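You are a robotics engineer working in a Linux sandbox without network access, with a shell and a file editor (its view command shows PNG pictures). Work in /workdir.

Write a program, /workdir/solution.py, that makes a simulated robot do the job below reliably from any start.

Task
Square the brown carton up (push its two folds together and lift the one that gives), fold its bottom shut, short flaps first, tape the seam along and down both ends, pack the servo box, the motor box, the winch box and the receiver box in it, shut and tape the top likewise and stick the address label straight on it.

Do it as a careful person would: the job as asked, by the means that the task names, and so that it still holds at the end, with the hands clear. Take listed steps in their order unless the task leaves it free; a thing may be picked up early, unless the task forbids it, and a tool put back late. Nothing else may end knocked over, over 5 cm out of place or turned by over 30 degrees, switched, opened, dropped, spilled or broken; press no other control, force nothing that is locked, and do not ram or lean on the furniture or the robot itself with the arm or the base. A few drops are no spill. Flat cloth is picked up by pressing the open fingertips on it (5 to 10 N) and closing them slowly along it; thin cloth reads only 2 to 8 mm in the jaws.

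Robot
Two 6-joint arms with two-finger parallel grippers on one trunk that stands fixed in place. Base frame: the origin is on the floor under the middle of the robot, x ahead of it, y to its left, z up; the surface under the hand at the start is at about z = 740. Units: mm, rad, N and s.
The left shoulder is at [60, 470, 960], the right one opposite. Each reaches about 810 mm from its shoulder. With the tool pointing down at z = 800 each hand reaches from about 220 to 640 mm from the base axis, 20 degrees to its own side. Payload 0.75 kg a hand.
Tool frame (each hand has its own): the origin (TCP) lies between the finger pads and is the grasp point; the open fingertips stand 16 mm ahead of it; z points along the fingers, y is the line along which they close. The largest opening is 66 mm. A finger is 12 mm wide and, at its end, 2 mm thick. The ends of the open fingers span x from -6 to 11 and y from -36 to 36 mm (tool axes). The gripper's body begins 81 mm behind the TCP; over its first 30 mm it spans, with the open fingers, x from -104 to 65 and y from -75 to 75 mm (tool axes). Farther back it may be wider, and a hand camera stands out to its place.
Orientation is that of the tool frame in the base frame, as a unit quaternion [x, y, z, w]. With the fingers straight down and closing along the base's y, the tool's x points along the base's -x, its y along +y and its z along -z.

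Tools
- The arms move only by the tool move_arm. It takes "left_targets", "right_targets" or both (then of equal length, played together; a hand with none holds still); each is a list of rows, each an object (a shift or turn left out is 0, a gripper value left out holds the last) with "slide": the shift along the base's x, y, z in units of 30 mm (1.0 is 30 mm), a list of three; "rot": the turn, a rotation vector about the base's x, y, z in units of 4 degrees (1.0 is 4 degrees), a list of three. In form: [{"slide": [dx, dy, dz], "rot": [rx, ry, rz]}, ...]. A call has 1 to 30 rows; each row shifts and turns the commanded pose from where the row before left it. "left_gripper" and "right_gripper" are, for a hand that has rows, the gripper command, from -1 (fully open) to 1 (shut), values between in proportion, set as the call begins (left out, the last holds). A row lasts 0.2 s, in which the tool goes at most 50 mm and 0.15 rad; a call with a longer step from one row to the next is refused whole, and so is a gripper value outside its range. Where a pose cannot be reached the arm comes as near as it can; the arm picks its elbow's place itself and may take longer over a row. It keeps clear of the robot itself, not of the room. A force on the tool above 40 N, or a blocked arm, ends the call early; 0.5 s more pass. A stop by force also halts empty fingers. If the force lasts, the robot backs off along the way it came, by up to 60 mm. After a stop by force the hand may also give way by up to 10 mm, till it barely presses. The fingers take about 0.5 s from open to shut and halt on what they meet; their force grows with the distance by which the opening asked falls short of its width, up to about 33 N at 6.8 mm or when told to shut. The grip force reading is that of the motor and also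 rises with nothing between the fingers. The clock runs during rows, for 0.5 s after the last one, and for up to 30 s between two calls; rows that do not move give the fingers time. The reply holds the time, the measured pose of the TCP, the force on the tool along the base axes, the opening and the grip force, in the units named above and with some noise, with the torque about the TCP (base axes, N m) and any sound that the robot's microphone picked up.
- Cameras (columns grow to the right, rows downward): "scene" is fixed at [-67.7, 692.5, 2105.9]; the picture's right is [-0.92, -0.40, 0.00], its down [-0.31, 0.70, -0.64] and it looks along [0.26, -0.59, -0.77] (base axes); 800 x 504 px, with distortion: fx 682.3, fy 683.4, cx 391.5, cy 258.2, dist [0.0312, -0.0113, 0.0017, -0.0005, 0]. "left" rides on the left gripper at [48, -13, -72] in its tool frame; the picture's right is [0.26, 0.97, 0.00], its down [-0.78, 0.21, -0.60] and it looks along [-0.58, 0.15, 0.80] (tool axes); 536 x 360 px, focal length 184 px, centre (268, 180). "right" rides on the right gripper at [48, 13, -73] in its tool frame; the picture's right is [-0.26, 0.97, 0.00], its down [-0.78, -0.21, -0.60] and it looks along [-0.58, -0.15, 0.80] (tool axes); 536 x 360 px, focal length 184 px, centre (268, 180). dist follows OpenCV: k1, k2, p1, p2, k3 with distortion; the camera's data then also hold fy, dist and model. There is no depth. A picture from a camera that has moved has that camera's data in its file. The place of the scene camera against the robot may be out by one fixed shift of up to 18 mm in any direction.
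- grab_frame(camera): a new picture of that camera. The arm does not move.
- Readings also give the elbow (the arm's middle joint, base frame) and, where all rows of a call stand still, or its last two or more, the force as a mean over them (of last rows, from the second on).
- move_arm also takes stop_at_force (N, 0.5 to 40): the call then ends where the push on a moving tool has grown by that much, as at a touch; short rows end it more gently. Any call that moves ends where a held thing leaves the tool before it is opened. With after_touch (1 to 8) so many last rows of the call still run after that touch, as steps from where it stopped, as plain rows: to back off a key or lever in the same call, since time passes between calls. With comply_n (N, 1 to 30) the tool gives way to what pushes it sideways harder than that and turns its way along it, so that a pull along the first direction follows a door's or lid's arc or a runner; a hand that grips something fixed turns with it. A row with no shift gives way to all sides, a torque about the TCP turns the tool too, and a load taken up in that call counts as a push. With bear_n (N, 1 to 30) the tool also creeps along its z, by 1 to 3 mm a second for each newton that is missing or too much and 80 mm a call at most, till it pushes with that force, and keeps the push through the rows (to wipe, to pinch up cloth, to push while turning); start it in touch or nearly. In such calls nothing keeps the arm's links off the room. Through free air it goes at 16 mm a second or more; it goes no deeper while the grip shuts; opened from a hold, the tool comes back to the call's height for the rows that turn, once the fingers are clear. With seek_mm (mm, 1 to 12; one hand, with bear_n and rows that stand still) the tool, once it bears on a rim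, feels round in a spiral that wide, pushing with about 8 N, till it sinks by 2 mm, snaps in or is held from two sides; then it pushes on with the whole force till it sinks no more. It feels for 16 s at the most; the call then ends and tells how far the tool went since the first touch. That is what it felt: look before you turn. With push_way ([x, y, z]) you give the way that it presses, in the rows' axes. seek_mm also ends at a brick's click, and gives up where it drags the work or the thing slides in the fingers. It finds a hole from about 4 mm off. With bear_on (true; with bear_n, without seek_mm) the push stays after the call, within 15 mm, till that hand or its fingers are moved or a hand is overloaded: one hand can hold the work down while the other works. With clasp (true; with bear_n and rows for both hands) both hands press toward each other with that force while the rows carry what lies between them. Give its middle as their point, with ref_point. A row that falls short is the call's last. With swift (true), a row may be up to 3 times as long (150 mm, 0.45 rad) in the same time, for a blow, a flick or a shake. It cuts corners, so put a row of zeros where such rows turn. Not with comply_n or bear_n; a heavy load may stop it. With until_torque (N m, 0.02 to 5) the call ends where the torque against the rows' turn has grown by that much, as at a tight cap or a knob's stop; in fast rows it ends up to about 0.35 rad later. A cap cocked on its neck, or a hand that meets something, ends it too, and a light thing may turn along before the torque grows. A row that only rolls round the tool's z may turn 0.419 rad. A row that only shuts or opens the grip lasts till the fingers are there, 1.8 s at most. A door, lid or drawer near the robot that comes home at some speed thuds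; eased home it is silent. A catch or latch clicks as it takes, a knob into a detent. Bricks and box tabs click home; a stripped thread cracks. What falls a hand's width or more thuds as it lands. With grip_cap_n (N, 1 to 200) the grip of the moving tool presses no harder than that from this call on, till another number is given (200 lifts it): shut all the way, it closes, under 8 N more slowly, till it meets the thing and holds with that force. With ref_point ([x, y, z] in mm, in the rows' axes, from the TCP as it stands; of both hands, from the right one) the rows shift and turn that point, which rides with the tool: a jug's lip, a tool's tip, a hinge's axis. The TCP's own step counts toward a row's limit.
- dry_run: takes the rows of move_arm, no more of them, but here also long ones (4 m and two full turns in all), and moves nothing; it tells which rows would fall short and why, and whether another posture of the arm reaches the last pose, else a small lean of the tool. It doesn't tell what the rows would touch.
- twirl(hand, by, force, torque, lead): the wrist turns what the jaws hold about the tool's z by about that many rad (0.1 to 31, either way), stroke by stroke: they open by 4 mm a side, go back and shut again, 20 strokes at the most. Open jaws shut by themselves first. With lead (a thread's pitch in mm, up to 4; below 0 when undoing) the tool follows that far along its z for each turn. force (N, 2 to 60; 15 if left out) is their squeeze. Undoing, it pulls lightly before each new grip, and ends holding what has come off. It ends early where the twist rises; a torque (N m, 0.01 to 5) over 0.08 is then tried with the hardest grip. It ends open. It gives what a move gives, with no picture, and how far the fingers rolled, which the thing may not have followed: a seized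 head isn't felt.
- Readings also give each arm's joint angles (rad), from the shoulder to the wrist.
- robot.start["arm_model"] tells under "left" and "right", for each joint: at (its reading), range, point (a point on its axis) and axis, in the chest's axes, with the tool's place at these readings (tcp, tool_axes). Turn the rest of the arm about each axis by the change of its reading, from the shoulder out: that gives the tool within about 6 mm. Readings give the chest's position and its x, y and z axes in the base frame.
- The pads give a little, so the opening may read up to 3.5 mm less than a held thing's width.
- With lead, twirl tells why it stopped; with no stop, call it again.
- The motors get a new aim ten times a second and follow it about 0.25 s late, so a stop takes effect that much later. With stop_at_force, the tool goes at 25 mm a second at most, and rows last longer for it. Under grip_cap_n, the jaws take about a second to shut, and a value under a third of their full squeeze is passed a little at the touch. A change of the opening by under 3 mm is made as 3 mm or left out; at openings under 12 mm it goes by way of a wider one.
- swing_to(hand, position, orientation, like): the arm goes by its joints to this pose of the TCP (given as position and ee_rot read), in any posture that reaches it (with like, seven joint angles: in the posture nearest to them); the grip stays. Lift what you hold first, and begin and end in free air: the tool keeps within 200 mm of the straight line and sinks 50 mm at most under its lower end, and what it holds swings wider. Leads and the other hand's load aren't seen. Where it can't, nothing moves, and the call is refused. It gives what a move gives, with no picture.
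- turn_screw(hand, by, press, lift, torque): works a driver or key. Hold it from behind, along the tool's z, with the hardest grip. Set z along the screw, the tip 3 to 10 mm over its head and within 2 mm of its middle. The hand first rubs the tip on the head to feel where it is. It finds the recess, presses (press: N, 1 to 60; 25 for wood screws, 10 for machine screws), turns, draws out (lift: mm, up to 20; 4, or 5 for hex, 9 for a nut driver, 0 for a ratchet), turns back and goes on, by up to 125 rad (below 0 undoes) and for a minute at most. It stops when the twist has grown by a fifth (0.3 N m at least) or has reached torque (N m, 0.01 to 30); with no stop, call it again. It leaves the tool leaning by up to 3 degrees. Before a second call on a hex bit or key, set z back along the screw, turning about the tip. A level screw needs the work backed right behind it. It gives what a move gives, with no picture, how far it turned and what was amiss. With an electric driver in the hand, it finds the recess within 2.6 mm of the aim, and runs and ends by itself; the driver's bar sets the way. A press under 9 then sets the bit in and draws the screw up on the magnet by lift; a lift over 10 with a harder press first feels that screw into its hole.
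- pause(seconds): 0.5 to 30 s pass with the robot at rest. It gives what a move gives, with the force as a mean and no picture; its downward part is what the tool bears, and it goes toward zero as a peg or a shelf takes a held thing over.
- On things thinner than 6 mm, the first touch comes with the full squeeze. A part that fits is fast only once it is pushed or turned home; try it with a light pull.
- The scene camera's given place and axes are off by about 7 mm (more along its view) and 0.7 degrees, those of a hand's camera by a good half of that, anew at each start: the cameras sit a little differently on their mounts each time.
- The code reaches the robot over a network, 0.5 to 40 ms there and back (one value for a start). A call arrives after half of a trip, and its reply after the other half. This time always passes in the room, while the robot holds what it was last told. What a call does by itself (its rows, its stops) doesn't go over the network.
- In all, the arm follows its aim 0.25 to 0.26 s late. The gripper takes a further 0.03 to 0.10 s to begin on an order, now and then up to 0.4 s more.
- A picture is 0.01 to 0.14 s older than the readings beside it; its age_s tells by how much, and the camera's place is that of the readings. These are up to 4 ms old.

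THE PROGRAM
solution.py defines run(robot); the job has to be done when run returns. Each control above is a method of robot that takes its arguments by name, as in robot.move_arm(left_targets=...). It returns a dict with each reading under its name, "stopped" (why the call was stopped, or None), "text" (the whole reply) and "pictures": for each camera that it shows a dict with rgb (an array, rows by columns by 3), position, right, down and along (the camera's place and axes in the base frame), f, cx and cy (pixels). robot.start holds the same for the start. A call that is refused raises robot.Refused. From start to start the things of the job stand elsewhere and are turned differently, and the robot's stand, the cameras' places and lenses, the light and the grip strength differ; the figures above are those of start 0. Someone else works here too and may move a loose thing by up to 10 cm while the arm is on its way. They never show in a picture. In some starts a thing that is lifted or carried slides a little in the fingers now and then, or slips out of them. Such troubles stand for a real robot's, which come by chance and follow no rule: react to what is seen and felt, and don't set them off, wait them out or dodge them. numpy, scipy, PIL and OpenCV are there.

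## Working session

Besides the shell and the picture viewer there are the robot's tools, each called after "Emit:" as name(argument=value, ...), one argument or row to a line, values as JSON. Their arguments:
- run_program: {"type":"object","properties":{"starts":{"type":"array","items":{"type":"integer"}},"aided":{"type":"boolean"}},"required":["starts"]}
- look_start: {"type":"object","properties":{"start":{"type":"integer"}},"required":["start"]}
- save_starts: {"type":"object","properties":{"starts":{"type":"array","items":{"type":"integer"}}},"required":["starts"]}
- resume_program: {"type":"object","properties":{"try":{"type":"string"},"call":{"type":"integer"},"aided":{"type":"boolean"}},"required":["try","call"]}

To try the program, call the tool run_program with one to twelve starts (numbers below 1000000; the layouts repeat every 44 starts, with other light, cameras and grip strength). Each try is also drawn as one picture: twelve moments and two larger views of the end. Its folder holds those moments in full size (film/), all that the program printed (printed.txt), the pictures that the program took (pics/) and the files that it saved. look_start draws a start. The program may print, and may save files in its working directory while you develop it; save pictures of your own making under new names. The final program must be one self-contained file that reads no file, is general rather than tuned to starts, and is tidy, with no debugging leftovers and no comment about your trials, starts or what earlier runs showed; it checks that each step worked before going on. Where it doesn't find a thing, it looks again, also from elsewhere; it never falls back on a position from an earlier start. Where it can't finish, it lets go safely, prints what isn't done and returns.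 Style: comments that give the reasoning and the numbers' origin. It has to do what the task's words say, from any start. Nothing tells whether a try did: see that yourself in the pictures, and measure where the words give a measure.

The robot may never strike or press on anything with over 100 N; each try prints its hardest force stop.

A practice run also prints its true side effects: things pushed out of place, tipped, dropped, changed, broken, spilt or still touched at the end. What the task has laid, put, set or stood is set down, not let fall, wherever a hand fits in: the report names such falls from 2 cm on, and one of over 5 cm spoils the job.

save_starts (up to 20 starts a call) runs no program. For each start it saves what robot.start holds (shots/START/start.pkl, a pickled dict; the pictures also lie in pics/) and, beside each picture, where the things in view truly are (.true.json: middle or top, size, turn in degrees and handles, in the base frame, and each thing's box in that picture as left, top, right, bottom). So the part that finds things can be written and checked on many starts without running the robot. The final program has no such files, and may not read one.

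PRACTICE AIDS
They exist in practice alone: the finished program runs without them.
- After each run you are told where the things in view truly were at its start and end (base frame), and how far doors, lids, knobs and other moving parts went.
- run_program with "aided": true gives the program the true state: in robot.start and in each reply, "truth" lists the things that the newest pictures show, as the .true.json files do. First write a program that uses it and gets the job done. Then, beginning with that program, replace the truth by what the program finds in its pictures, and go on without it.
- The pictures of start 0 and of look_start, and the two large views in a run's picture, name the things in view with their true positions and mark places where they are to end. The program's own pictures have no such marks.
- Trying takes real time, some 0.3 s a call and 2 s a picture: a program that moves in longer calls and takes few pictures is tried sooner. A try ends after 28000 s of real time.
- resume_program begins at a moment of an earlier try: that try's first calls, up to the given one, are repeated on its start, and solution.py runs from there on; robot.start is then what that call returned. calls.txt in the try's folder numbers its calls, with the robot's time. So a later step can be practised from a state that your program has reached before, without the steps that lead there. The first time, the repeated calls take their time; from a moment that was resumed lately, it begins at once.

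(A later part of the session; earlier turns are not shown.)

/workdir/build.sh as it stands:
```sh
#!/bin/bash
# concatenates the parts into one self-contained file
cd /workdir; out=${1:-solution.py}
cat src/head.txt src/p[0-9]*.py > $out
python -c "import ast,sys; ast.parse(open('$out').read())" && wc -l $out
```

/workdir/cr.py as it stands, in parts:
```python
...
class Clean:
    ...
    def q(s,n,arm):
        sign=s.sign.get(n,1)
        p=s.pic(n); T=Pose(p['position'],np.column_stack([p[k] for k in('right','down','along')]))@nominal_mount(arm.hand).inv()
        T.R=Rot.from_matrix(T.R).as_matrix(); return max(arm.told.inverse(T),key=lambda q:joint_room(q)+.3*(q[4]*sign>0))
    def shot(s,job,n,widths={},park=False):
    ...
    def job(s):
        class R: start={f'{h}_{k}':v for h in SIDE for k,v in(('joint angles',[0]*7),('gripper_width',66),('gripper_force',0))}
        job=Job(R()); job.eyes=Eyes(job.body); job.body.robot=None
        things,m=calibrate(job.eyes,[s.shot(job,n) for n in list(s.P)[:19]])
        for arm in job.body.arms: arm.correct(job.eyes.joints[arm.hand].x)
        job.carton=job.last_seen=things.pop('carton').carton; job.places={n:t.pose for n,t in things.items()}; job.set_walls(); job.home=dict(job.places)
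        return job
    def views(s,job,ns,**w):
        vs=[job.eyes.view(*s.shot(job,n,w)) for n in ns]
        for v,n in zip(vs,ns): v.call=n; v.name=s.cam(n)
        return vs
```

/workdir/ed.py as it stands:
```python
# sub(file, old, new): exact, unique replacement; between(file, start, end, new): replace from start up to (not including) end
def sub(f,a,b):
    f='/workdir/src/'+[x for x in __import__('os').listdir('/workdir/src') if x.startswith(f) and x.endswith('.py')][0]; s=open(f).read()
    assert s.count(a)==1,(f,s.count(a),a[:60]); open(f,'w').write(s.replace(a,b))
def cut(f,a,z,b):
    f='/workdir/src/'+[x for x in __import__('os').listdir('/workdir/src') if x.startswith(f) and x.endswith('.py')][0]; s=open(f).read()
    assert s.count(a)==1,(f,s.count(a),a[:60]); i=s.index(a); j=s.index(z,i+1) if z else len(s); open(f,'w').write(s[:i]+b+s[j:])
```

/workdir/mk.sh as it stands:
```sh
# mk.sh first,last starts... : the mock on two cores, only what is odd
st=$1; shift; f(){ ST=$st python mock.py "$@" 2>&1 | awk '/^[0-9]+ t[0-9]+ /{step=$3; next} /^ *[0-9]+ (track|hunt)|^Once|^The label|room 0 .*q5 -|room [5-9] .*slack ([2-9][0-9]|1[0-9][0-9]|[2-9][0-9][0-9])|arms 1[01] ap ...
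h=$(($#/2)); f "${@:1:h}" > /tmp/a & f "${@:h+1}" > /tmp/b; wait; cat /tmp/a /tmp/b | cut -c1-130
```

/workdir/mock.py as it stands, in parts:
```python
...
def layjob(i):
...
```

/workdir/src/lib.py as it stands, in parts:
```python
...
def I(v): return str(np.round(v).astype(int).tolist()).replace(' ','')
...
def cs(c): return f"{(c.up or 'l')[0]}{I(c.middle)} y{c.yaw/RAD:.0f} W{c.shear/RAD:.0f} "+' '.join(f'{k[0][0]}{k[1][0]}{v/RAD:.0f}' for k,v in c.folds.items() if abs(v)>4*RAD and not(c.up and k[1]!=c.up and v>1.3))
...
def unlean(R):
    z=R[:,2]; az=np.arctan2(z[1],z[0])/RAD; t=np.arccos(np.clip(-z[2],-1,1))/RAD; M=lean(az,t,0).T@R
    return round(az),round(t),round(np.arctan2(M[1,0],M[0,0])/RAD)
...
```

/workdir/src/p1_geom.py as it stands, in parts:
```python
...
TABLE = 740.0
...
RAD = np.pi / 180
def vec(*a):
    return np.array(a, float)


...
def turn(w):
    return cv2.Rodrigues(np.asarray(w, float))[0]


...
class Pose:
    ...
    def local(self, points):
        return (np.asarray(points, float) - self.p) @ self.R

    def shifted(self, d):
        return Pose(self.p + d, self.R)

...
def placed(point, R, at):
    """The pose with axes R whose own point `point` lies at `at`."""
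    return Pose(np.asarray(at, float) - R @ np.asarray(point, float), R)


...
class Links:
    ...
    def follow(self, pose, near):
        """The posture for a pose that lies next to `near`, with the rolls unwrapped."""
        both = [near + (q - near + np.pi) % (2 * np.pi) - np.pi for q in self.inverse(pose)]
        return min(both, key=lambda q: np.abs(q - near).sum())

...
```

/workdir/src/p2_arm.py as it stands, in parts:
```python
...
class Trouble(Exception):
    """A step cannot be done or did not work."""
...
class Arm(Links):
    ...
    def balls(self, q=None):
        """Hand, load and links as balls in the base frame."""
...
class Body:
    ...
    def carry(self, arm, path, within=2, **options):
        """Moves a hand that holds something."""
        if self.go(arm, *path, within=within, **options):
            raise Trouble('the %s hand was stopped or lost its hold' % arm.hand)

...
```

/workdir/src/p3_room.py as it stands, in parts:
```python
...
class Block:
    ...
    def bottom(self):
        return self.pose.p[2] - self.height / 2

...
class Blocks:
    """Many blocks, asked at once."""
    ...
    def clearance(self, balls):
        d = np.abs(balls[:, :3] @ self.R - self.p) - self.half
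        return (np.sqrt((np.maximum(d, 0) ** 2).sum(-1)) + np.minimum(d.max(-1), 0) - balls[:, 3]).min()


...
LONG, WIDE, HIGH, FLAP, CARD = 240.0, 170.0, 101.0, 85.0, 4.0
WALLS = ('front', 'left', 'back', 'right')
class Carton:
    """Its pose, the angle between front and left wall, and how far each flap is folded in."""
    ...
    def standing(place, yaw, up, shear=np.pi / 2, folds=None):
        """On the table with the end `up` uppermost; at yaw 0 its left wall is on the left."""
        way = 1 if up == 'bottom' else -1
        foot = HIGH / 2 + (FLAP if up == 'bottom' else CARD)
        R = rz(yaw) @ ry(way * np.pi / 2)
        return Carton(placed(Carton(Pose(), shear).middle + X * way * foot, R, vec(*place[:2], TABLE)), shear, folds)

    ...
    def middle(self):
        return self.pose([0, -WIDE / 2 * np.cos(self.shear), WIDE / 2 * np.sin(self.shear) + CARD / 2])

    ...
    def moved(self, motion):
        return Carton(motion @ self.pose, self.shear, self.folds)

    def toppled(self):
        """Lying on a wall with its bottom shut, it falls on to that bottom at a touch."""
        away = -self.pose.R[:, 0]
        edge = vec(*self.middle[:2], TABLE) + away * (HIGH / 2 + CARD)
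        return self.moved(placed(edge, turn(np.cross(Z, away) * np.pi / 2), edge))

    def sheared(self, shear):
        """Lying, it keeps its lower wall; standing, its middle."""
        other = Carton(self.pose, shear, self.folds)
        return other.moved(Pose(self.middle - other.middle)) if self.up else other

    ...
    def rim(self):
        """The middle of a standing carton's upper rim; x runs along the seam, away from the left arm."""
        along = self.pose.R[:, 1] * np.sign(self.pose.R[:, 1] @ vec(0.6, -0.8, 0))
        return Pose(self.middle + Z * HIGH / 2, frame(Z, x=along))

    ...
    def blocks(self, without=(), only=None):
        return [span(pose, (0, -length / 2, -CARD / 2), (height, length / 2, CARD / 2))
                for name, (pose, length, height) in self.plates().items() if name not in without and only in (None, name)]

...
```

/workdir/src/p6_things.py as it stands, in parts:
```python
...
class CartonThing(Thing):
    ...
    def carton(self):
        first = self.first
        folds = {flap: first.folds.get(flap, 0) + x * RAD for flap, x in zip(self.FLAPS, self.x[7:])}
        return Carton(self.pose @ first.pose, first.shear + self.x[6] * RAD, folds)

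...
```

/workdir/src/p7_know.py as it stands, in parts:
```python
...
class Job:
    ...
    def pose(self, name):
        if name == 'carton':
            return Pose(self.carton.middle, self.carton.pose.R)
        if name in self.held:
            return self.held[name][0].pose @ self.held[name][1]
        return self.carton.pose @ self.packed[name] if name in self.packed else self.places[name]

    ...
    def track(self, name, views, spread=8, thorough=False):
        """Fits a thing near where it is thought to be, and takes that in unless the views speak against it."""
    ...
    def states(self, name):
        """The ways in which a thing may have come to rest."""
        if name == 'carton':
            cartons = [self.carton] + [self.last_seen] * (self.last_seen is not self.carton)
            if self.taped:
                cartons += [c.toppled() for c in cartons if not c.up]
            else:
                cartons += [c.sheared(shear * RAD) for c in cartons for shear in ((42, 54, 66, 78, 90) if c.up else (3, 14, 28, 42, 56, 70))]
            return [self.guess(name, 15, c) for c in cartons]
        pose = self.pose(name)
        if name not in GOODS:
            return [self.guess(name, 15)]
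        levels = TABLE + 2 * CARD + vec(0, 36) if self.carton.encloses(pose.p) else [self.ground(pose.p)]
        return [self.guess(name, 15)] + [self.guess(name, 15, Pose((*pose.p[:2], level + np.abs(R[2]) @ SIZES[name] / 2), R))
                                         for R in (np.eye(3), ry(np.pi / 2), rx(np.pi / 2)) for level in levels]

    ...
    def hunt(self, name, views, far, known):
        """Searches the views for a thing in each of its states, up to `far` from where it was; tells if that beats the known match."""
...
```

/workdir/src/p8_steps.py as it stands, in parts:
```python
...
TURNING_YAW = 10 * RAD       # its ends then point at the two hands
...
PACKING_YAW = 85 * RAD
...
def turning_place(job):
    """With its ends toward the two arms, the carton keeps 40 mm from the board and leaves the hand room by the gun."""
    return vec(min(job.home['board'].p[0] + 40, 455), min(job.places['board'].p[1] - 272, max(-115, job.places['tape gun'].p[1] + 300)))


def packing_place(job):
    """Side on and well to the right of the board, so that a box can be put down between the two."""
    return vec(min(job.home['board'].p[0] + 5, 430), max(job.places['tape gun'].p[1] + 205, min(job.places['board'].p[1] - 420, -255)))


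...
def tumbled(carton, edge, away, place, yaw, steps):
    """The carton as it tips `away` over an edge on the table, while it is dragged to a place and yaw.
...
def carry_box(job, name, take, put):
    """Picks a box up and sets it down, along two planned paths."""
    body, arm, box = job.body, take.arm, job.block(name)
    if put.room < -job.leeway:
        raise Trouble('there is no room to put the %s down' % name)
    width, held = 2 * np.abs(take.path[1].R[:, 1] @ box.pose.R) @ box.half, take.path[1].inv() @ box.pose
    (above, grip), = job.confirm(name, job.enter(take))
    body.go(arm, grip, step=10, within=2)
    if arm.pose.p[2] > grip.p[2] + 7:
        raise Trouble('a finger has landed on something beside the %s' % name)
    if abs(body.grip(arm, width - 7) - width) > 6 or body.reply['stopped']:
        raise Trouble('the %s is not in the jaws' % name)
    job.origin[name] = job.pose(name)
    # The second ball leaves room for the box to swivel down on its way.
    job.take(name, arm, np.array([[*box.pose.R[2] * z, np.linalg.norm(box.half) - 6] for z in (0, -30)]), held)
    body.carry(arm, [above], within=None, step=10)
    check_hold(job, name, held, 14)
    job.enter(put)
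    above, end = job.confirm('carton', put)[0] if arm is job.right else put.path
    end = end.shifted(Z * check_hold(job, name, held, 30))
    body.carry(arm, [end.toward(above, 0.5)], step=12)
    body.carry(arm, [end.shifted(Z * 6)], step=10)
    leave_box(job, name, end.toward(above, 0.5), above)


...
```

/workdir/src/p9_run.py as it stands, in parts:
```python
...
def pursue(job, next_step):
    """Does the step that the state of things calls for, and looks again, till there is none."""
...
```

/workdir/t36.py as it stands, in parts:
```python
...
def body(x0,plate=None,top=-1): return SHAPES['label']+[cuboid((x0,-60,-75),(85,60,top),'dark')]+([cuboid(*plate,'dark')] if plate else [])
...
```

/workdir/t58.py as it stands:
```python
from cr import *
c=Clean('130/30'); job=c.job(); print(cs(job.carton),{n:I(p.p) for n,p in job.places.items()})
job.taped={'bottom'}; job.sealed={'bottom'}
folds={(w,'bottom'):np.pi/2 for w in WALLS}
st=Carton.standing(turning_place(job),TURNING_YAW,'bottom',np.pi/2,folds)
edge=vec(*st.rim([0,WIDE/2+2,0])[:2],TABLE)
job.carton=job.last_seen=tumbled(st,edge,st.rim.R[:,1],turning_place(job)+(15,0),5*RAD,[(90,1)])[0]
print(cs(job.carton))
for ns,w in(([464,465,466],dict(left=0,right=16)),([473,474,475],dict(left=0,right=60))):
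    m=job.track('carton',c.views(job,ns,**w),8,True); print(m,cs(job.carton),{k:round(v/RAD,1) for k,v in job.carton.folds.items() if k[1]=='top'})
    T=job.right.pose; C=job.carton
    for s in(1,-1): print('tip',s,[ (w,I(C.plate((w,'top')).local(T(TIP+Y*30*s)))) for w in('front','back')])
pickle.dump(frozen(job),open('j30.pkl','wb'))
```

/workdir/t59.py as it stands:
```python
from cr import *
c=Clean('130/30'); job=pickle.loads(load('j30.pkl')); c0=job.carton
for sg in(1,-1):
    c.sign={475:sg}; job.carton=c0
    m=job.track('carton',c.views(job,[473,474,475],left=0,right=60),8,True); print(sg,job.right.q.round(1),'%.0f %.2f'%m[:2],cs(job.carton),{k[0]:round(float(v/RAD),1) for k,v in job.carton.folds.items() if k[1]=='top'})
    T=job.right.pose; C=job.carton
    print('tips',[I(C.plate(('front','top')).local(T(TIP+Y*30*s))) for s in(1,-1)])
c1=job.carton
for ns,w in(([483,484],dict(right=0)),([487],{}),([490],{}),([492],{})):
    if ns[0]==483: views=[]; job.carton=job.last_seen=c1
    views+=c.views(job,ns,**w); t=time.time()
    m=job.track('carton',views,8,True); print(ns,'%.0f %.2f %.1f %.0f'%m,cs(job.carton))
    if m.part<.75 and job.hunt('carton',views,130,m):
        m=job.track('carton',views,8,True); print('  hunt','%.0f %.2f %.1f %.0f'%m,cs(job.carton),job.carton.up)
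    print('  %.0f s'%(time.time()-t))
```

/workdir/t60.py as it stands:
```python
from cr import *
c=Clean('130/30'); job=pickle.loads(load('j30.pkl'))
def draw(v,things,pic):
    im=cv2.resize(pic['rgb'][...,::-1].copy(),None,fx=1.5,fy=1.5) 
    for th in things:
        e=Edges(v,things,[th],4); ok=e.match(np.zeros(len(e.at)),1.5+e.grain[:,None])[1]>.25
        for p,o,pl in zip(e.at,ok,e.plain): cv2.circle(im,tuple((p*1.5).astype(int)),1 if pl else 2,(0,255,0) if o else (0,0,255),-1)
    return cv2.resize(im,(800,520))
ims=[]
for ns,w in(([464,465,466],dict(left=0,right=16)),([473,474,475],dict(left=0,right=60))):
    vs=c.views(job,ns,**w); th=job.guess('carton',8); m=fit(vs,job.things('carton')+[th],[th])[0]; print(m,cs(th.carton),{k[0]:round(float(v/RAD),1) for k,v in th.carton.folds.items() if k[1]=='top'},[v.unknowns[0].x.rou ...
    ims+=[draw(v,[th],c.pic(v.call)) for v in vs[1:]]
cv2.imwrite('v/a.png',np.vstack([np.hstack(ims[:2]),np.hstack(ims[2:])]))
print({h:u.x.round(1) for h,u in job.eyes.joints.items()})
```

View /workdir/v/a.png

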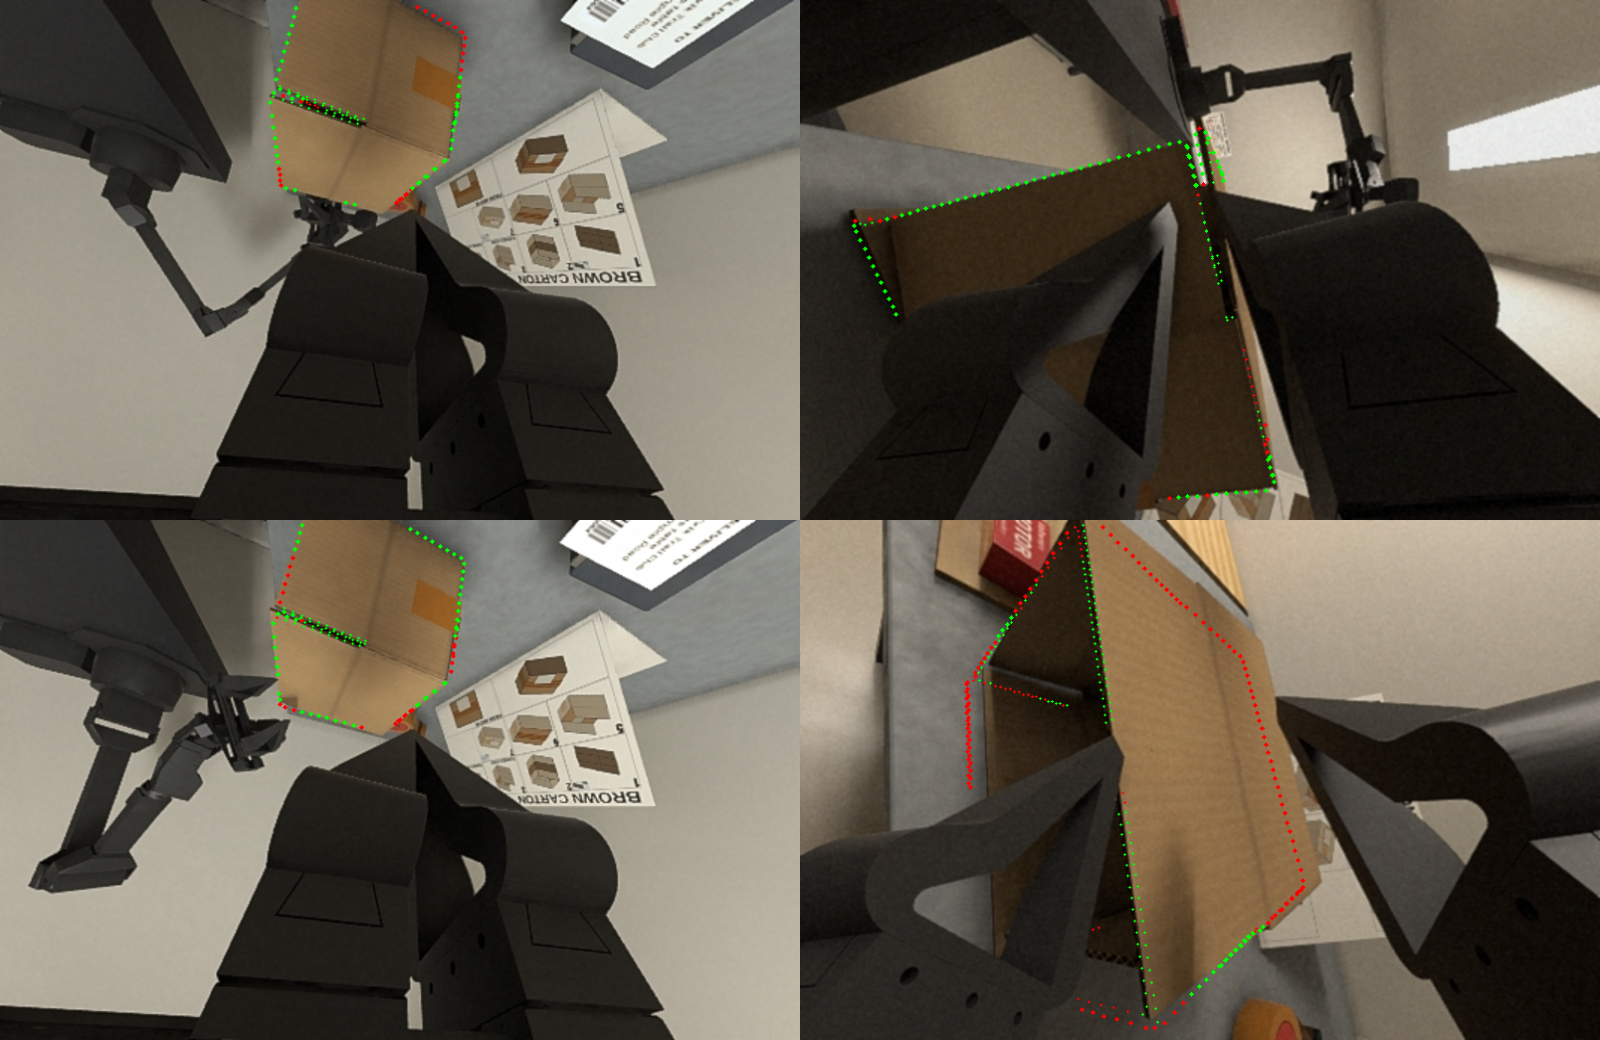

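```bash
cd /workdir && sed -i 's/joint_room(q)+.3\*(q\[4\]\*sign>0)/joint_room(q)+3*(q[4]*sign>0)/' cr.py && python t58.py | cut -c1-200 && python t60.py | cut -c1-220; python t59.py | head -2
```

```text
l[446,-269,746] y3 W3  {'board': '[424,114,744]', 'servo box': '[381,167,765]', 'motor box': '[373,68,769]', 'winch box': '[475,159,767]', 'receiver box': '[467,60,761]', 'feeder': '[625,99,815]', 'ta
l[470,-158,827] y5 W90 fb90 lb90 bb90 rb90
Match(shown=np.float64(275.0), part=np.float64(0.8254545454545454), doubt=np.float64(1.486199148706638), support=np.float64(248.0)) l[484,-164,827] y0 W89 fb90 lb90 bb90 rb90 {('front', 'top'): np.flo
tip 1 [('front', '[54,-137,-25]'), ('back', '[51,134,197]')]
tip -1 [('front', '[51,-137,35]'), ('back', '[51,134,137]')]
Match(shown=np.float64(351.0), part=np.float64(0.7663817663817664), doubt=np.float64(1.4468615372901836), support=np.float64(126.0)) l[484,-168,827] y-1 W88 fb90 lb90 bb90 rb90 {('front', 'top'): np.f
tip 1 [('front', '[64,-23,-53]'), ('back', '[64,17,223]')]
tip -1 [('front', '[90,-23,1]'), ('back', '[91,17,169]')]
Match(shown=np.float64(306.0), part=np.float64(0.8856209150326797), doubt=np.float64(1.4020161503650834), support=np.float64(305.5)) l[484,-166,827] y-0 W88 fb90 lb90 bb90 rb90 {'front': -2.2, 'left': -1.0, 'back': -0.1,
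Match(shown=np.float64(344.0), part=np.float64(0.7965116279069767), doubt=np.float64(1.4262819703793912), support=np.float64(174.0)) l[484,-169,827] y-1 W88 fb90 lb90 bb90 rb90 {'front': 0.8, 'left': -0.6, 'back': 1.3, '
{'left': array([-1. ,  0.4, -0.3,  1.3,  2.9, -0.2,  0.8, -0.5,  1.1,  0.1, -0.1,  0. ]), 'right': array([ 1.6, -0.1,  0.4, -3.2, -1.3, -3. , -0.1, -0.5, -0.9, -0.2, -0.1,  0. ])}
1 [ 0.6 -0.   2.6  2.9  0.7 -1. ] 344 0.80 l[484,-169,827] y-1 W88 fb90 lb90 bb90 rb90 {'front': 0.8, 'left': -0.6, 'back': 1.3, 'right': 1.3}
tips ['[62,-23,-54]', '[90,-23,-1]']
```

View /workdir/v/a.png

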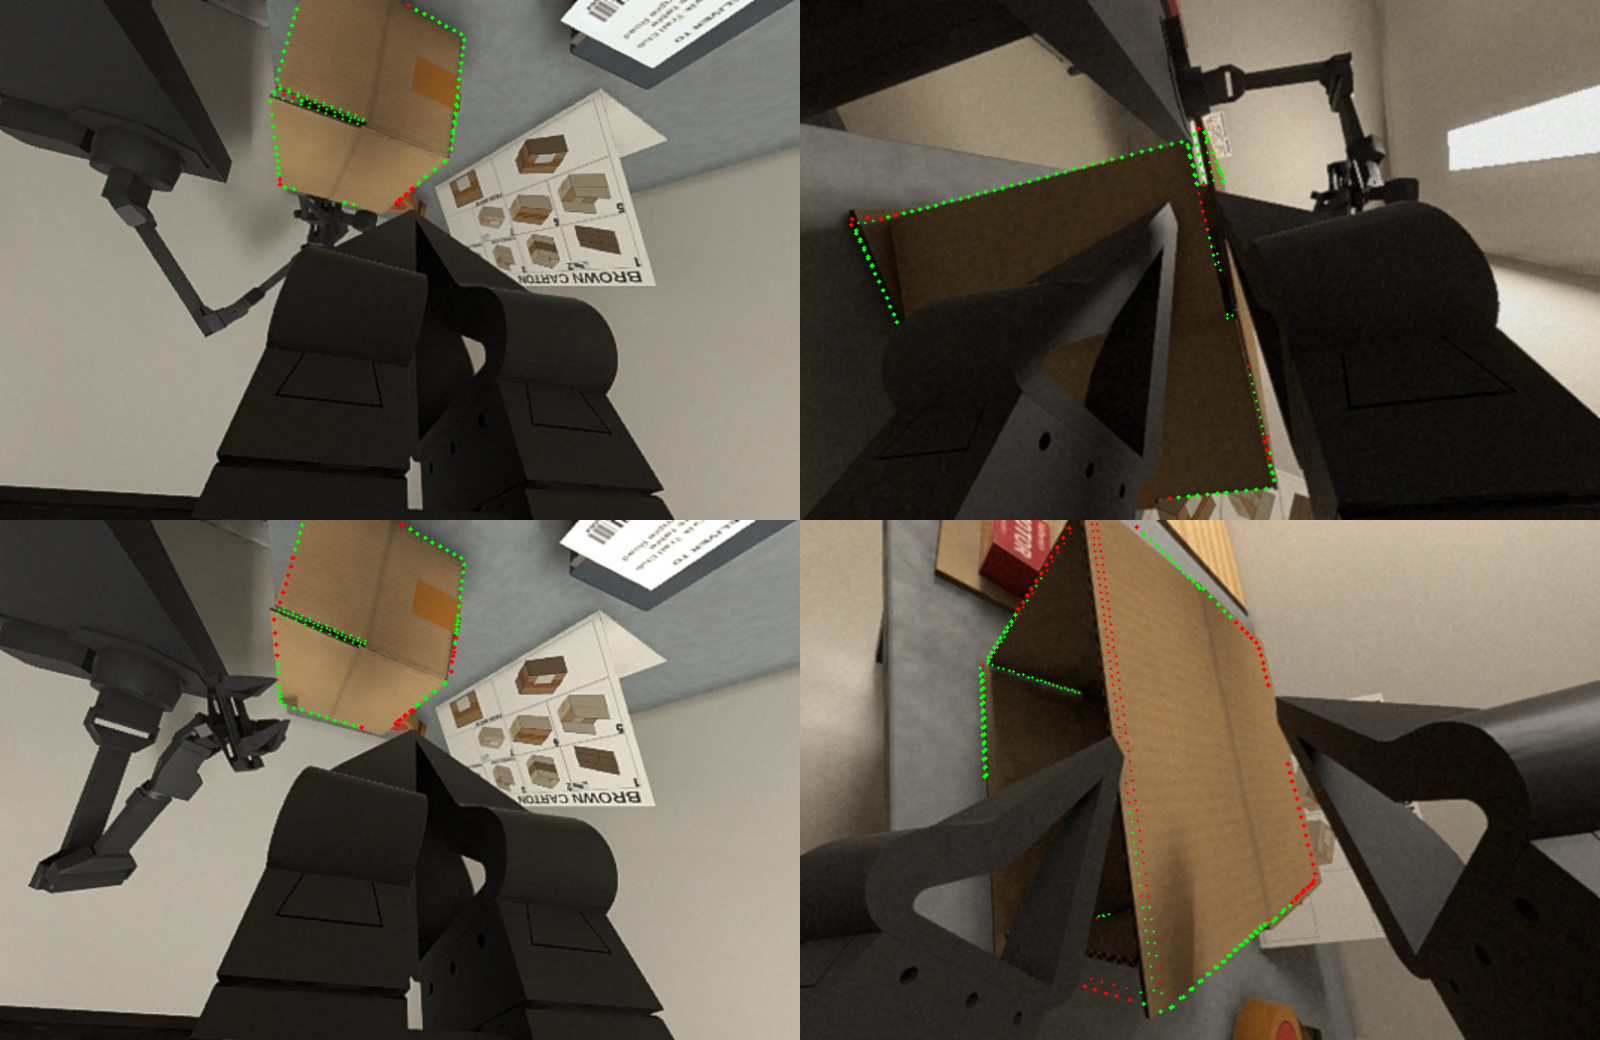

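```bash
cd /workdir && python - <<'E'
from ed import *
cut('p3','    def toppled(self):','    def sheared(self, shear):','''    def toppled(self):
        """The shut bottom is its heavy end: from its flaps it falls on a wall, and from there on to that bottom."""
        away, foot = (self.rim.R[:, 1], (WIDE + CARD) / 2) if self.up else (-self.pose.R[:, 0], HIGH / 2 + CARD)
        edge = vec(*self.middle[:2], TABLE) + away * foot
        return self.moved(placed(edge, turn(np.cross(Z, away) * np.pi / 2), edge))

''')
sub('p7',"for c in cartons if not c.up]","for c in cartons if c.up != 'top']")
E
grep -n "def sheared" -B8 src/p3_room.py | head -20
sed -n 489,520p runs/130_start31/calls.txt | awk '{printf "%s:%s%s ",$1,$2,substr($4,1,1)}'; echo; sed -n 542,556p runs/130_start31/calls.txt | awk '{printf "%s:%s%s ",$1,$2,substr($4,1,1)}'
cat > t61.py <<'E'
from cr import *
c=Clean('130/31'); job=c.job(); print(cs(job.carton),{n:I(p.p) for n,p in job.places.items()})
job.taped={'bottom'}; job.sealed={'bottom'}
job.carton=job.last_seen=Carton.standing(packing_place(job),PACKING_YAW,'top',np.pi/2,{(w,'bottom'):np.pi/2 for w in WALLS})
print(cs(job.carton))
for ns,w,sg in(([448,449,450],dict(right=50),-1),([493,494,495],dict(right=47),1),([542,543,544],dict(right=47),-1)):
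    c.sign={ns[2]:sg}
    vs=c.views(job,ns,**w); m=job.track('carton',vs,8,True)
    if m.part<.75 and job.hunt('carton',vs,130,m): m=job.track('carton',vs,8,True)
    print('%.0f %.2f'%m[:2],cs(job.carton),job.right.q.round(2),I(job.carton.rim.local(job.right.pose.p)),unlean(job.carton.rim.R.T@job.right.pose.R),I(job.carton.rim.p))
    if ns[0]>450:
        T=job.right.pose; K=job.carton.rim; s=np.sign(K.local(T.p)[0]); 
        print([ (round(Blocks(job.carton.blocks()).clearance(job.right.balls(job.right.follow(T.shifted(t*(-Z*205+K.R[:,0]*s*38)),job.right.joints))))) for t in np.linspace(0,1,9)])
        print([ job.right.follow(T.shifted(t*(-Z*205+K.R[:,0]*s*38)),job.right.joints).round(2).tolist() for t in (0,.5,1)])
E
python t61.py
```

```text
89-        return Carton(motion @ self.pose, self.shear, self.folds)
90-
91-    def toppled(self):
92-        """The shut bottom is its heavy end: from its flaps it falls on a wall, and from there on to that bottom."""
93-        away, foot = (self.rim.R[:, 1], (WIDE + CARD) / 2) if self.up else (-self.pose.R[:, 0], HIGH / 2 + CARD)
94-        edge = vec(*self.middle[:2], TABLE) + away * foot
95-        return self.moved(placed(edge, turn(np.cross(Z, away) * np.pi / 2), edge))
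96-
97:    def sheared(self, shear):
489:755.7g 490:755.7g 491:755.8g 492:760.2m 493:760.2g 494:760.3g 495:760.3g 496:760.5g 497:760.6g 498:760.6g 499:763.1m 500:763.8m 501:766.3m 502:767.0m 503:767.8m 504:768.5m 505:769.4m 506:771.9m 507:776.4m 508:776.5g 509:776.5g 510:776.5g 511:779.0m 512:781.2m 513:783.3m 514:785.0m 515:787.6m 516:789.7m 517:793.6m 518:797.1m 519:797.1g 520:800.6m 
542:834.4g 543:834.5g 544:834.5g 545:834.7g 546:834.8g 547:837.2m 548:839.7m 549:841.9m 550:844.0m 551:848.2m 552:848.2g 553:848.2g 554:848.3g 555:848.4g 556:848.5g l[424,-260,746] y10 W3  {'board': '[382,110,744]', 'servo box': '[330,156,765]', 'motor box': '[339,56,769]', 'winch box': '[424,164,767]', 'receiver box': '[432,64,761]', 'feeder': '[577,92,815]', 'tape gun': '[438,-534,769]'}
t[387,-310,794] y85 W90 
216 0.95 t[385,-311,794] y84 W90 rt7 [ 0.5  0.5  1.2 -2.9 -1.7  0.6] [33,83,119] (170, 23, -9) [385,-311,845]
233 0.89 t[386,-311,794] y85 W90 rt12 [ 0.6 -0.1  2.  -0.3  0.9  0.8] [15,0,129] (0, 24, 0) [386,-311,845]
[62, 50, 39, 33, 14, 5, 5, 0, -4]
[[0.56, -0.11, 2.04, -0.32, 0.9, 0.82], [0.53, 0.11, 2.16, -0.45, 0.57, 0.97], [0.49, 0.42, 2.15, -0.83, 0.31, 1.36]]
272 0.79 t[390,-313,794] y85 W89 ft5 rt18 [ 0.6 -0.1  2.   2.9 -0.9  0.8] [7,-4,125] (-4, 20, 176) [390,-313,845]
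[58, 47, 35, 27, 9, 0, 2, 5, -2]
[[0.55, -0.1, 2.02, 2.86, -0.96, 0.78], [0.51, 0.12, 2.14, 2.75, -0.62, 0.9], [0.48, 0.43, 2.13, 2.48, -0.35, 1.18]]
```

```bash
cd /workdir && python - <<'E'
from ed import *
sub('p8','''    body.carry(arm, [end.shifted(Z * 6)], step=10)
''','''    # No corrections here: against a flap's edge each one would only push harder.
    body.carry(arm, [end.shifted(Z * 6)], within=None, step=10)
    if arm.pose.p[2] > end.p[2] + 17:
        raise Trouble('the %s is held up above its place' % name)
''')
E
sed -n 1,200p mock.py | grep -n "ST\|FUZZ" | head; time bash mk.sh 1,4 0 1 2 3 4 5 6 7 8 9 10 11 12 13 14 15 16 17 18 19 2>&1 | grep -v "run_tape\|fold_\|hold_seam" | tail -60
```

```text
47:if os.environ.get('FUZZ'): Job.find=jiggle
51:        for what,nxt in STAGES[first:last]: pursue(job,nxt)
57:    lo,hi=map(int,os.environ.get('ST','0,99').split(','))
   crack_carton: left room 4 (-65, 24, 0) slack 23 q5 0.8
0 DONE 189 calls 463 s; cpu 8
1 DONE 194 calls 463 s; cpu 8
2 DONE 191 calls 454 s; cpu 7
3 DONE 187 calls 445 s; cpu 7
4 DONE 189 calls 456 s; cpu 7
5 DONE 195 calls 466 s; cpu 9
6 DONE 188 calls 448 s; cpu 6
7 DONE 188 calls 444 s; cpu 7
8 DONE 188 calls 448 s; cpu 6
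9 DONE 191 calls 455 s; cpu 6
10 DONE 192 calls 459 s; cpu 8
11 DONE 187 calls 445 s; cpu 7
12 DONE 191 calls 451 s; cpu 7
   open_carton: right room 0 (56, 25, 55) slack 179 q5 0.6
13 DONE 187 calls 447 s; cpu 7
14 DONE 188 calls 450 s; cpu 7
15 DONE 191 calls 456 s; cpu 6
16 DONE 187 calls 441 s; cpu 8
17 DONE 188 calls 454 s; cpu 7
18 DONE 191 calls 458 s; cpu 6
19 DONE 190 calls 468 s; cpu 6
real	1m11.255s
user	2m21.069s
sys	0m0.100s
```

```bash
cd /workdir && cat mock.py
```

```text
# kinematic dry run of the whole job: perfect tracking, no physics, no pictures
import sys,json,os; sys.path.insert(0,'/workdir/src'); import lib; from lib import *
class Mock:
    class Refused(Exception): pass
    def __init__(s):
        s.q={h:PARKED[h].copy() for h in SIDE}; s.L={h:Links(h) for h in SIDE}; FRICTION[:]=0; WEIGHTS[:]=0; s.w={'left':66.,'right':66.}; s.t=0; s.n=0; s.start=s.reply()
    def reply(s):
        r={'time_s':s.t,'stopped':None,'text':'','heard':'rip, snap'}
        for h in SIDE: r[h+'_joint angles']=np.insert(s.q[h],2,0); r[h+'_gripper_width']=s.w[h]; r[h+'_gripper_force']=33
        return r
    def swing_to(s,hand,like,**k):
        s.n+=1; s.t+=1.5; s.q[hand]=np.delete(like,2); return s.reply()
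    def move_arm(s,**k):
        s.n+=1
        for h,L in s.L.items():
            P=L.forward(s.q[h]); bad=0
            for row in k.get(h+'_targets') or []:
                P=Pose(P.p+30*np.array(row.get('slide',[0,0,0])),turn(4*RAD*np.array(row.get('rot',[0,0,0]),float))@P.R); s.q[h]=L.follow(P,s.q[h])
                if (joint_room(s.q[h])<0 or L.slack(P)<0) and not bad: bad=1; log('  MOCK: out of reach',h,P.p,s.q[h].round(2))
            if h+'_gripper' in k:
                w=(1-k[h+'_gripper'])*33; st=[f.name for f in traceback.extract_stack()]
                s.w[h]=2.2 if 'pinch_flaps' in st or ('tip_up' in st or 'draw_square' in st) and w==0 else 21 if 'take_gun' in st and w==0 else w+6 if 'carry_box' in st else w
        d=apart(*[a.balls(s.q[a.hand]) for a in s.job.body.arms])
        if d<12: log('  MOCK: arms',round(d),'apart at',s.n)
        s.t+=.5+.2*max(len(k.get(h+'_targets') or []) for h in SIDE)
        return s.reply()
def truth(i):
    T={}
    for c in ['scene','left','right']:
        for t in json.load(open(f'/workdir/shots/{i}/pics/000_{c}.true.json'))['things']: T[t['name']]=t
    return T
def layjob(i):
    rng=np.random.default_rng(i); job=Job(Mock()); job.body.robot.job=job; T=truth(i) if i<20 else {}
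    cx,cy=np.subtract(T['address label']['centre'][:2],(124,230)) if T else (rng.uniform(395,506),rng.uniform(-234,-32))
    u=lambda a,b=None:np.r_[rng.uniform(-a,a,2),0]; yaw=lambda a:rz(rng.uniform(-a,a)*RAD)
    B=Pose(vec(cx-61,cy+245,744.5)+u(8),yaw(4)); P={'board':B,'feeder':Pose((cx+124,cy+230,815),yaw(3)),'tape gun':Pose(vec(cx+40,cy-415,769)+u(40)*(1.5,.3,0),rz(10*RAD)@yaw(16))}
    for n,(x,y) in zip(GOODS,((-47,50),(-47,-50),(47,50),(47,-50))): P[n]=B@Pose((x,y,4.5+SIZES[n][2]/2),yaw(6))
    for n in P:
        if TNAME.get(n,n) in T: P[n]=tpose(T[TNAME.get(n,n)])
    C=tpose(T['brown carton'],740) if 'brown carton' in T else Pose(vec(cx,cy,740)+u(30),yaw(9))
    job.carton=job.last_seen=Carton(C,3*RAD); job.places=P; job.home=dict(P); job.set_walls(); job.eyes=Eyes(job.body); return job
Job.find=lambda *a:None; Job.see=lambda *a:None; Job.track=lambda *a:Match(99,1,1,99); Job.glance=lambda *a:[]; Eyes.shoot=lambda *a:(0,0,0); Eyes.view=lambda *a:None
RNG=np.random.default_rng(0)
def jiggle(job,name,*a):
    if name=='carton' and traceback.extract_stack()[-2].name=='seen_carton' and getattr(job,'jig',None)!=job.body.robot.n:
        m=job.carton.middle; job.carton=job.carton.moved(placed(m,rz(RNG.normal()*3*RAD),m+np.r_[RNG.normal(size=2)*7,0])); job.jig=job.body.robot.n
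if os.environ.get('FUZZ'): Job.find=jiggle
def play(i,first=0,last=99):
    global RNG; RNG=np.random.default_rng(i); job=layjob(i); t0=time.time()
    try:
        for what,nxt in STAGES[first:last]: pursue(job,nxt)
        free_hands(job); log(i,'DONE',job.body.robot.n,'calls',round(job.body.robot.t),'s; cpu',round(time.time()-t0))
    except Trouble as e: log(i,'FAILED',what,e)
if __name__=='__main__':
    tr=Job.track; instrument(); Job.track=tr; Eyes.view=lambda *a:None; lib.frozen=lambda j:0
    import lib as _l; _l.tape_shows=lambda j,v:np.ones(1,bool)*(j.body.robot.n%2>-1)
    lo,hi=map(int,os.environ.get('ST','0,99').split(','))
    for i in sys.argv[1:]: play(int(i),lo,hi)
```

```bash
cd /workdir && cat > t62.py <<'E'
# recovery in the mock: the carton has toppled on to its bottom, far out
from mock import *
import lib
for i in (1,3,4,7,9,12):
    job=layjob(i); job.taped={'bottom'}; job.sealed={'bottom'}
    st=Carton.standing(turning_place(job),TURNING_YAW,'bottom',np.pi/2,{(w,'bottom'):np.pi/2 for w in WALLS})
    edge=vec(*st.rim([0,WIDE/2+2,0])[:2],TABLE)
    ly=tumbled(st,edge,st.rim.R[:,1],turning_place(job)+(15,0),5*RAD,[(90,1)])[0]
    print(i,cs(st),'|',cs(st.toppled()),'|',cs(ly),'|',cs(ly.toppled()))
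    job.carton=job.last_seen=ly.toppled()
    try: pursue(job,turning_over); print('   ok',cs(job.carton),job.body.robot.n)
    except Trouble as e: print('   FAILED',e)
E
python t62.py 2>&1 | sed 's/ [flbr]b90//g' | cut -c1-200
```

```text
1 b[371,-168,876] y10 W90 | l[590,-129,827] y10 W90 | l[386,-168,827] y5 W90 | t[527,-156,794] y5 W90 
   ok t[336,-316,794] y88 W90  7
3 b[375,-115,876] y10 W90 | l[594,-76,827] y10 W90 | l[390,-115,827] y5 W90 | t[531,-103,794] y5 W90 
   ok t[340,-244,794] y88 W90  7
4 b[374,-116,876] y10 W90 | l[593,-77,827] y10 W90 | l[389,-116,827] y5 W90 | t[530,-104,794] y5 W90 
   ok t[339,-264,794] y88 W90  7
7 b[455,-166,876] y10 W90 | l[674,-127,827] y10 W90 | l[470,-166,827] y5 W90 | t[611,-154,795] y5 W90 
   ok t[430,-314,795] y88 W90  7
9 b[430,-165,876] y10 W90 | l[649,-126,827] y10 W90 | l[445,-165,827] y5 W90 | t[586,-153,795] y5 W90 
   ok t[395,-313,795] y88 W90  7
12 b[423,-162,876] y10 W90 | l[642,-123,827] y10 W90 | l[438,-162,827] y5 W90 | t[579,-150,794] y5 W90 
   ok t[388,-310,794] y88 W90  7
```

```bash
cd /workdir && bash mk.sh 4,10 2 9 2>&1 | tail -5; ./build.sh && python -c "import solution" && cp solution.py old/clean_131.py && cp -r src old/src_131
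```

```text
2 FAILED pack the servo box one of its steps fails again and again
9 FAILED pack the servo box one of its steps fails again and again
2924 solution.py
```

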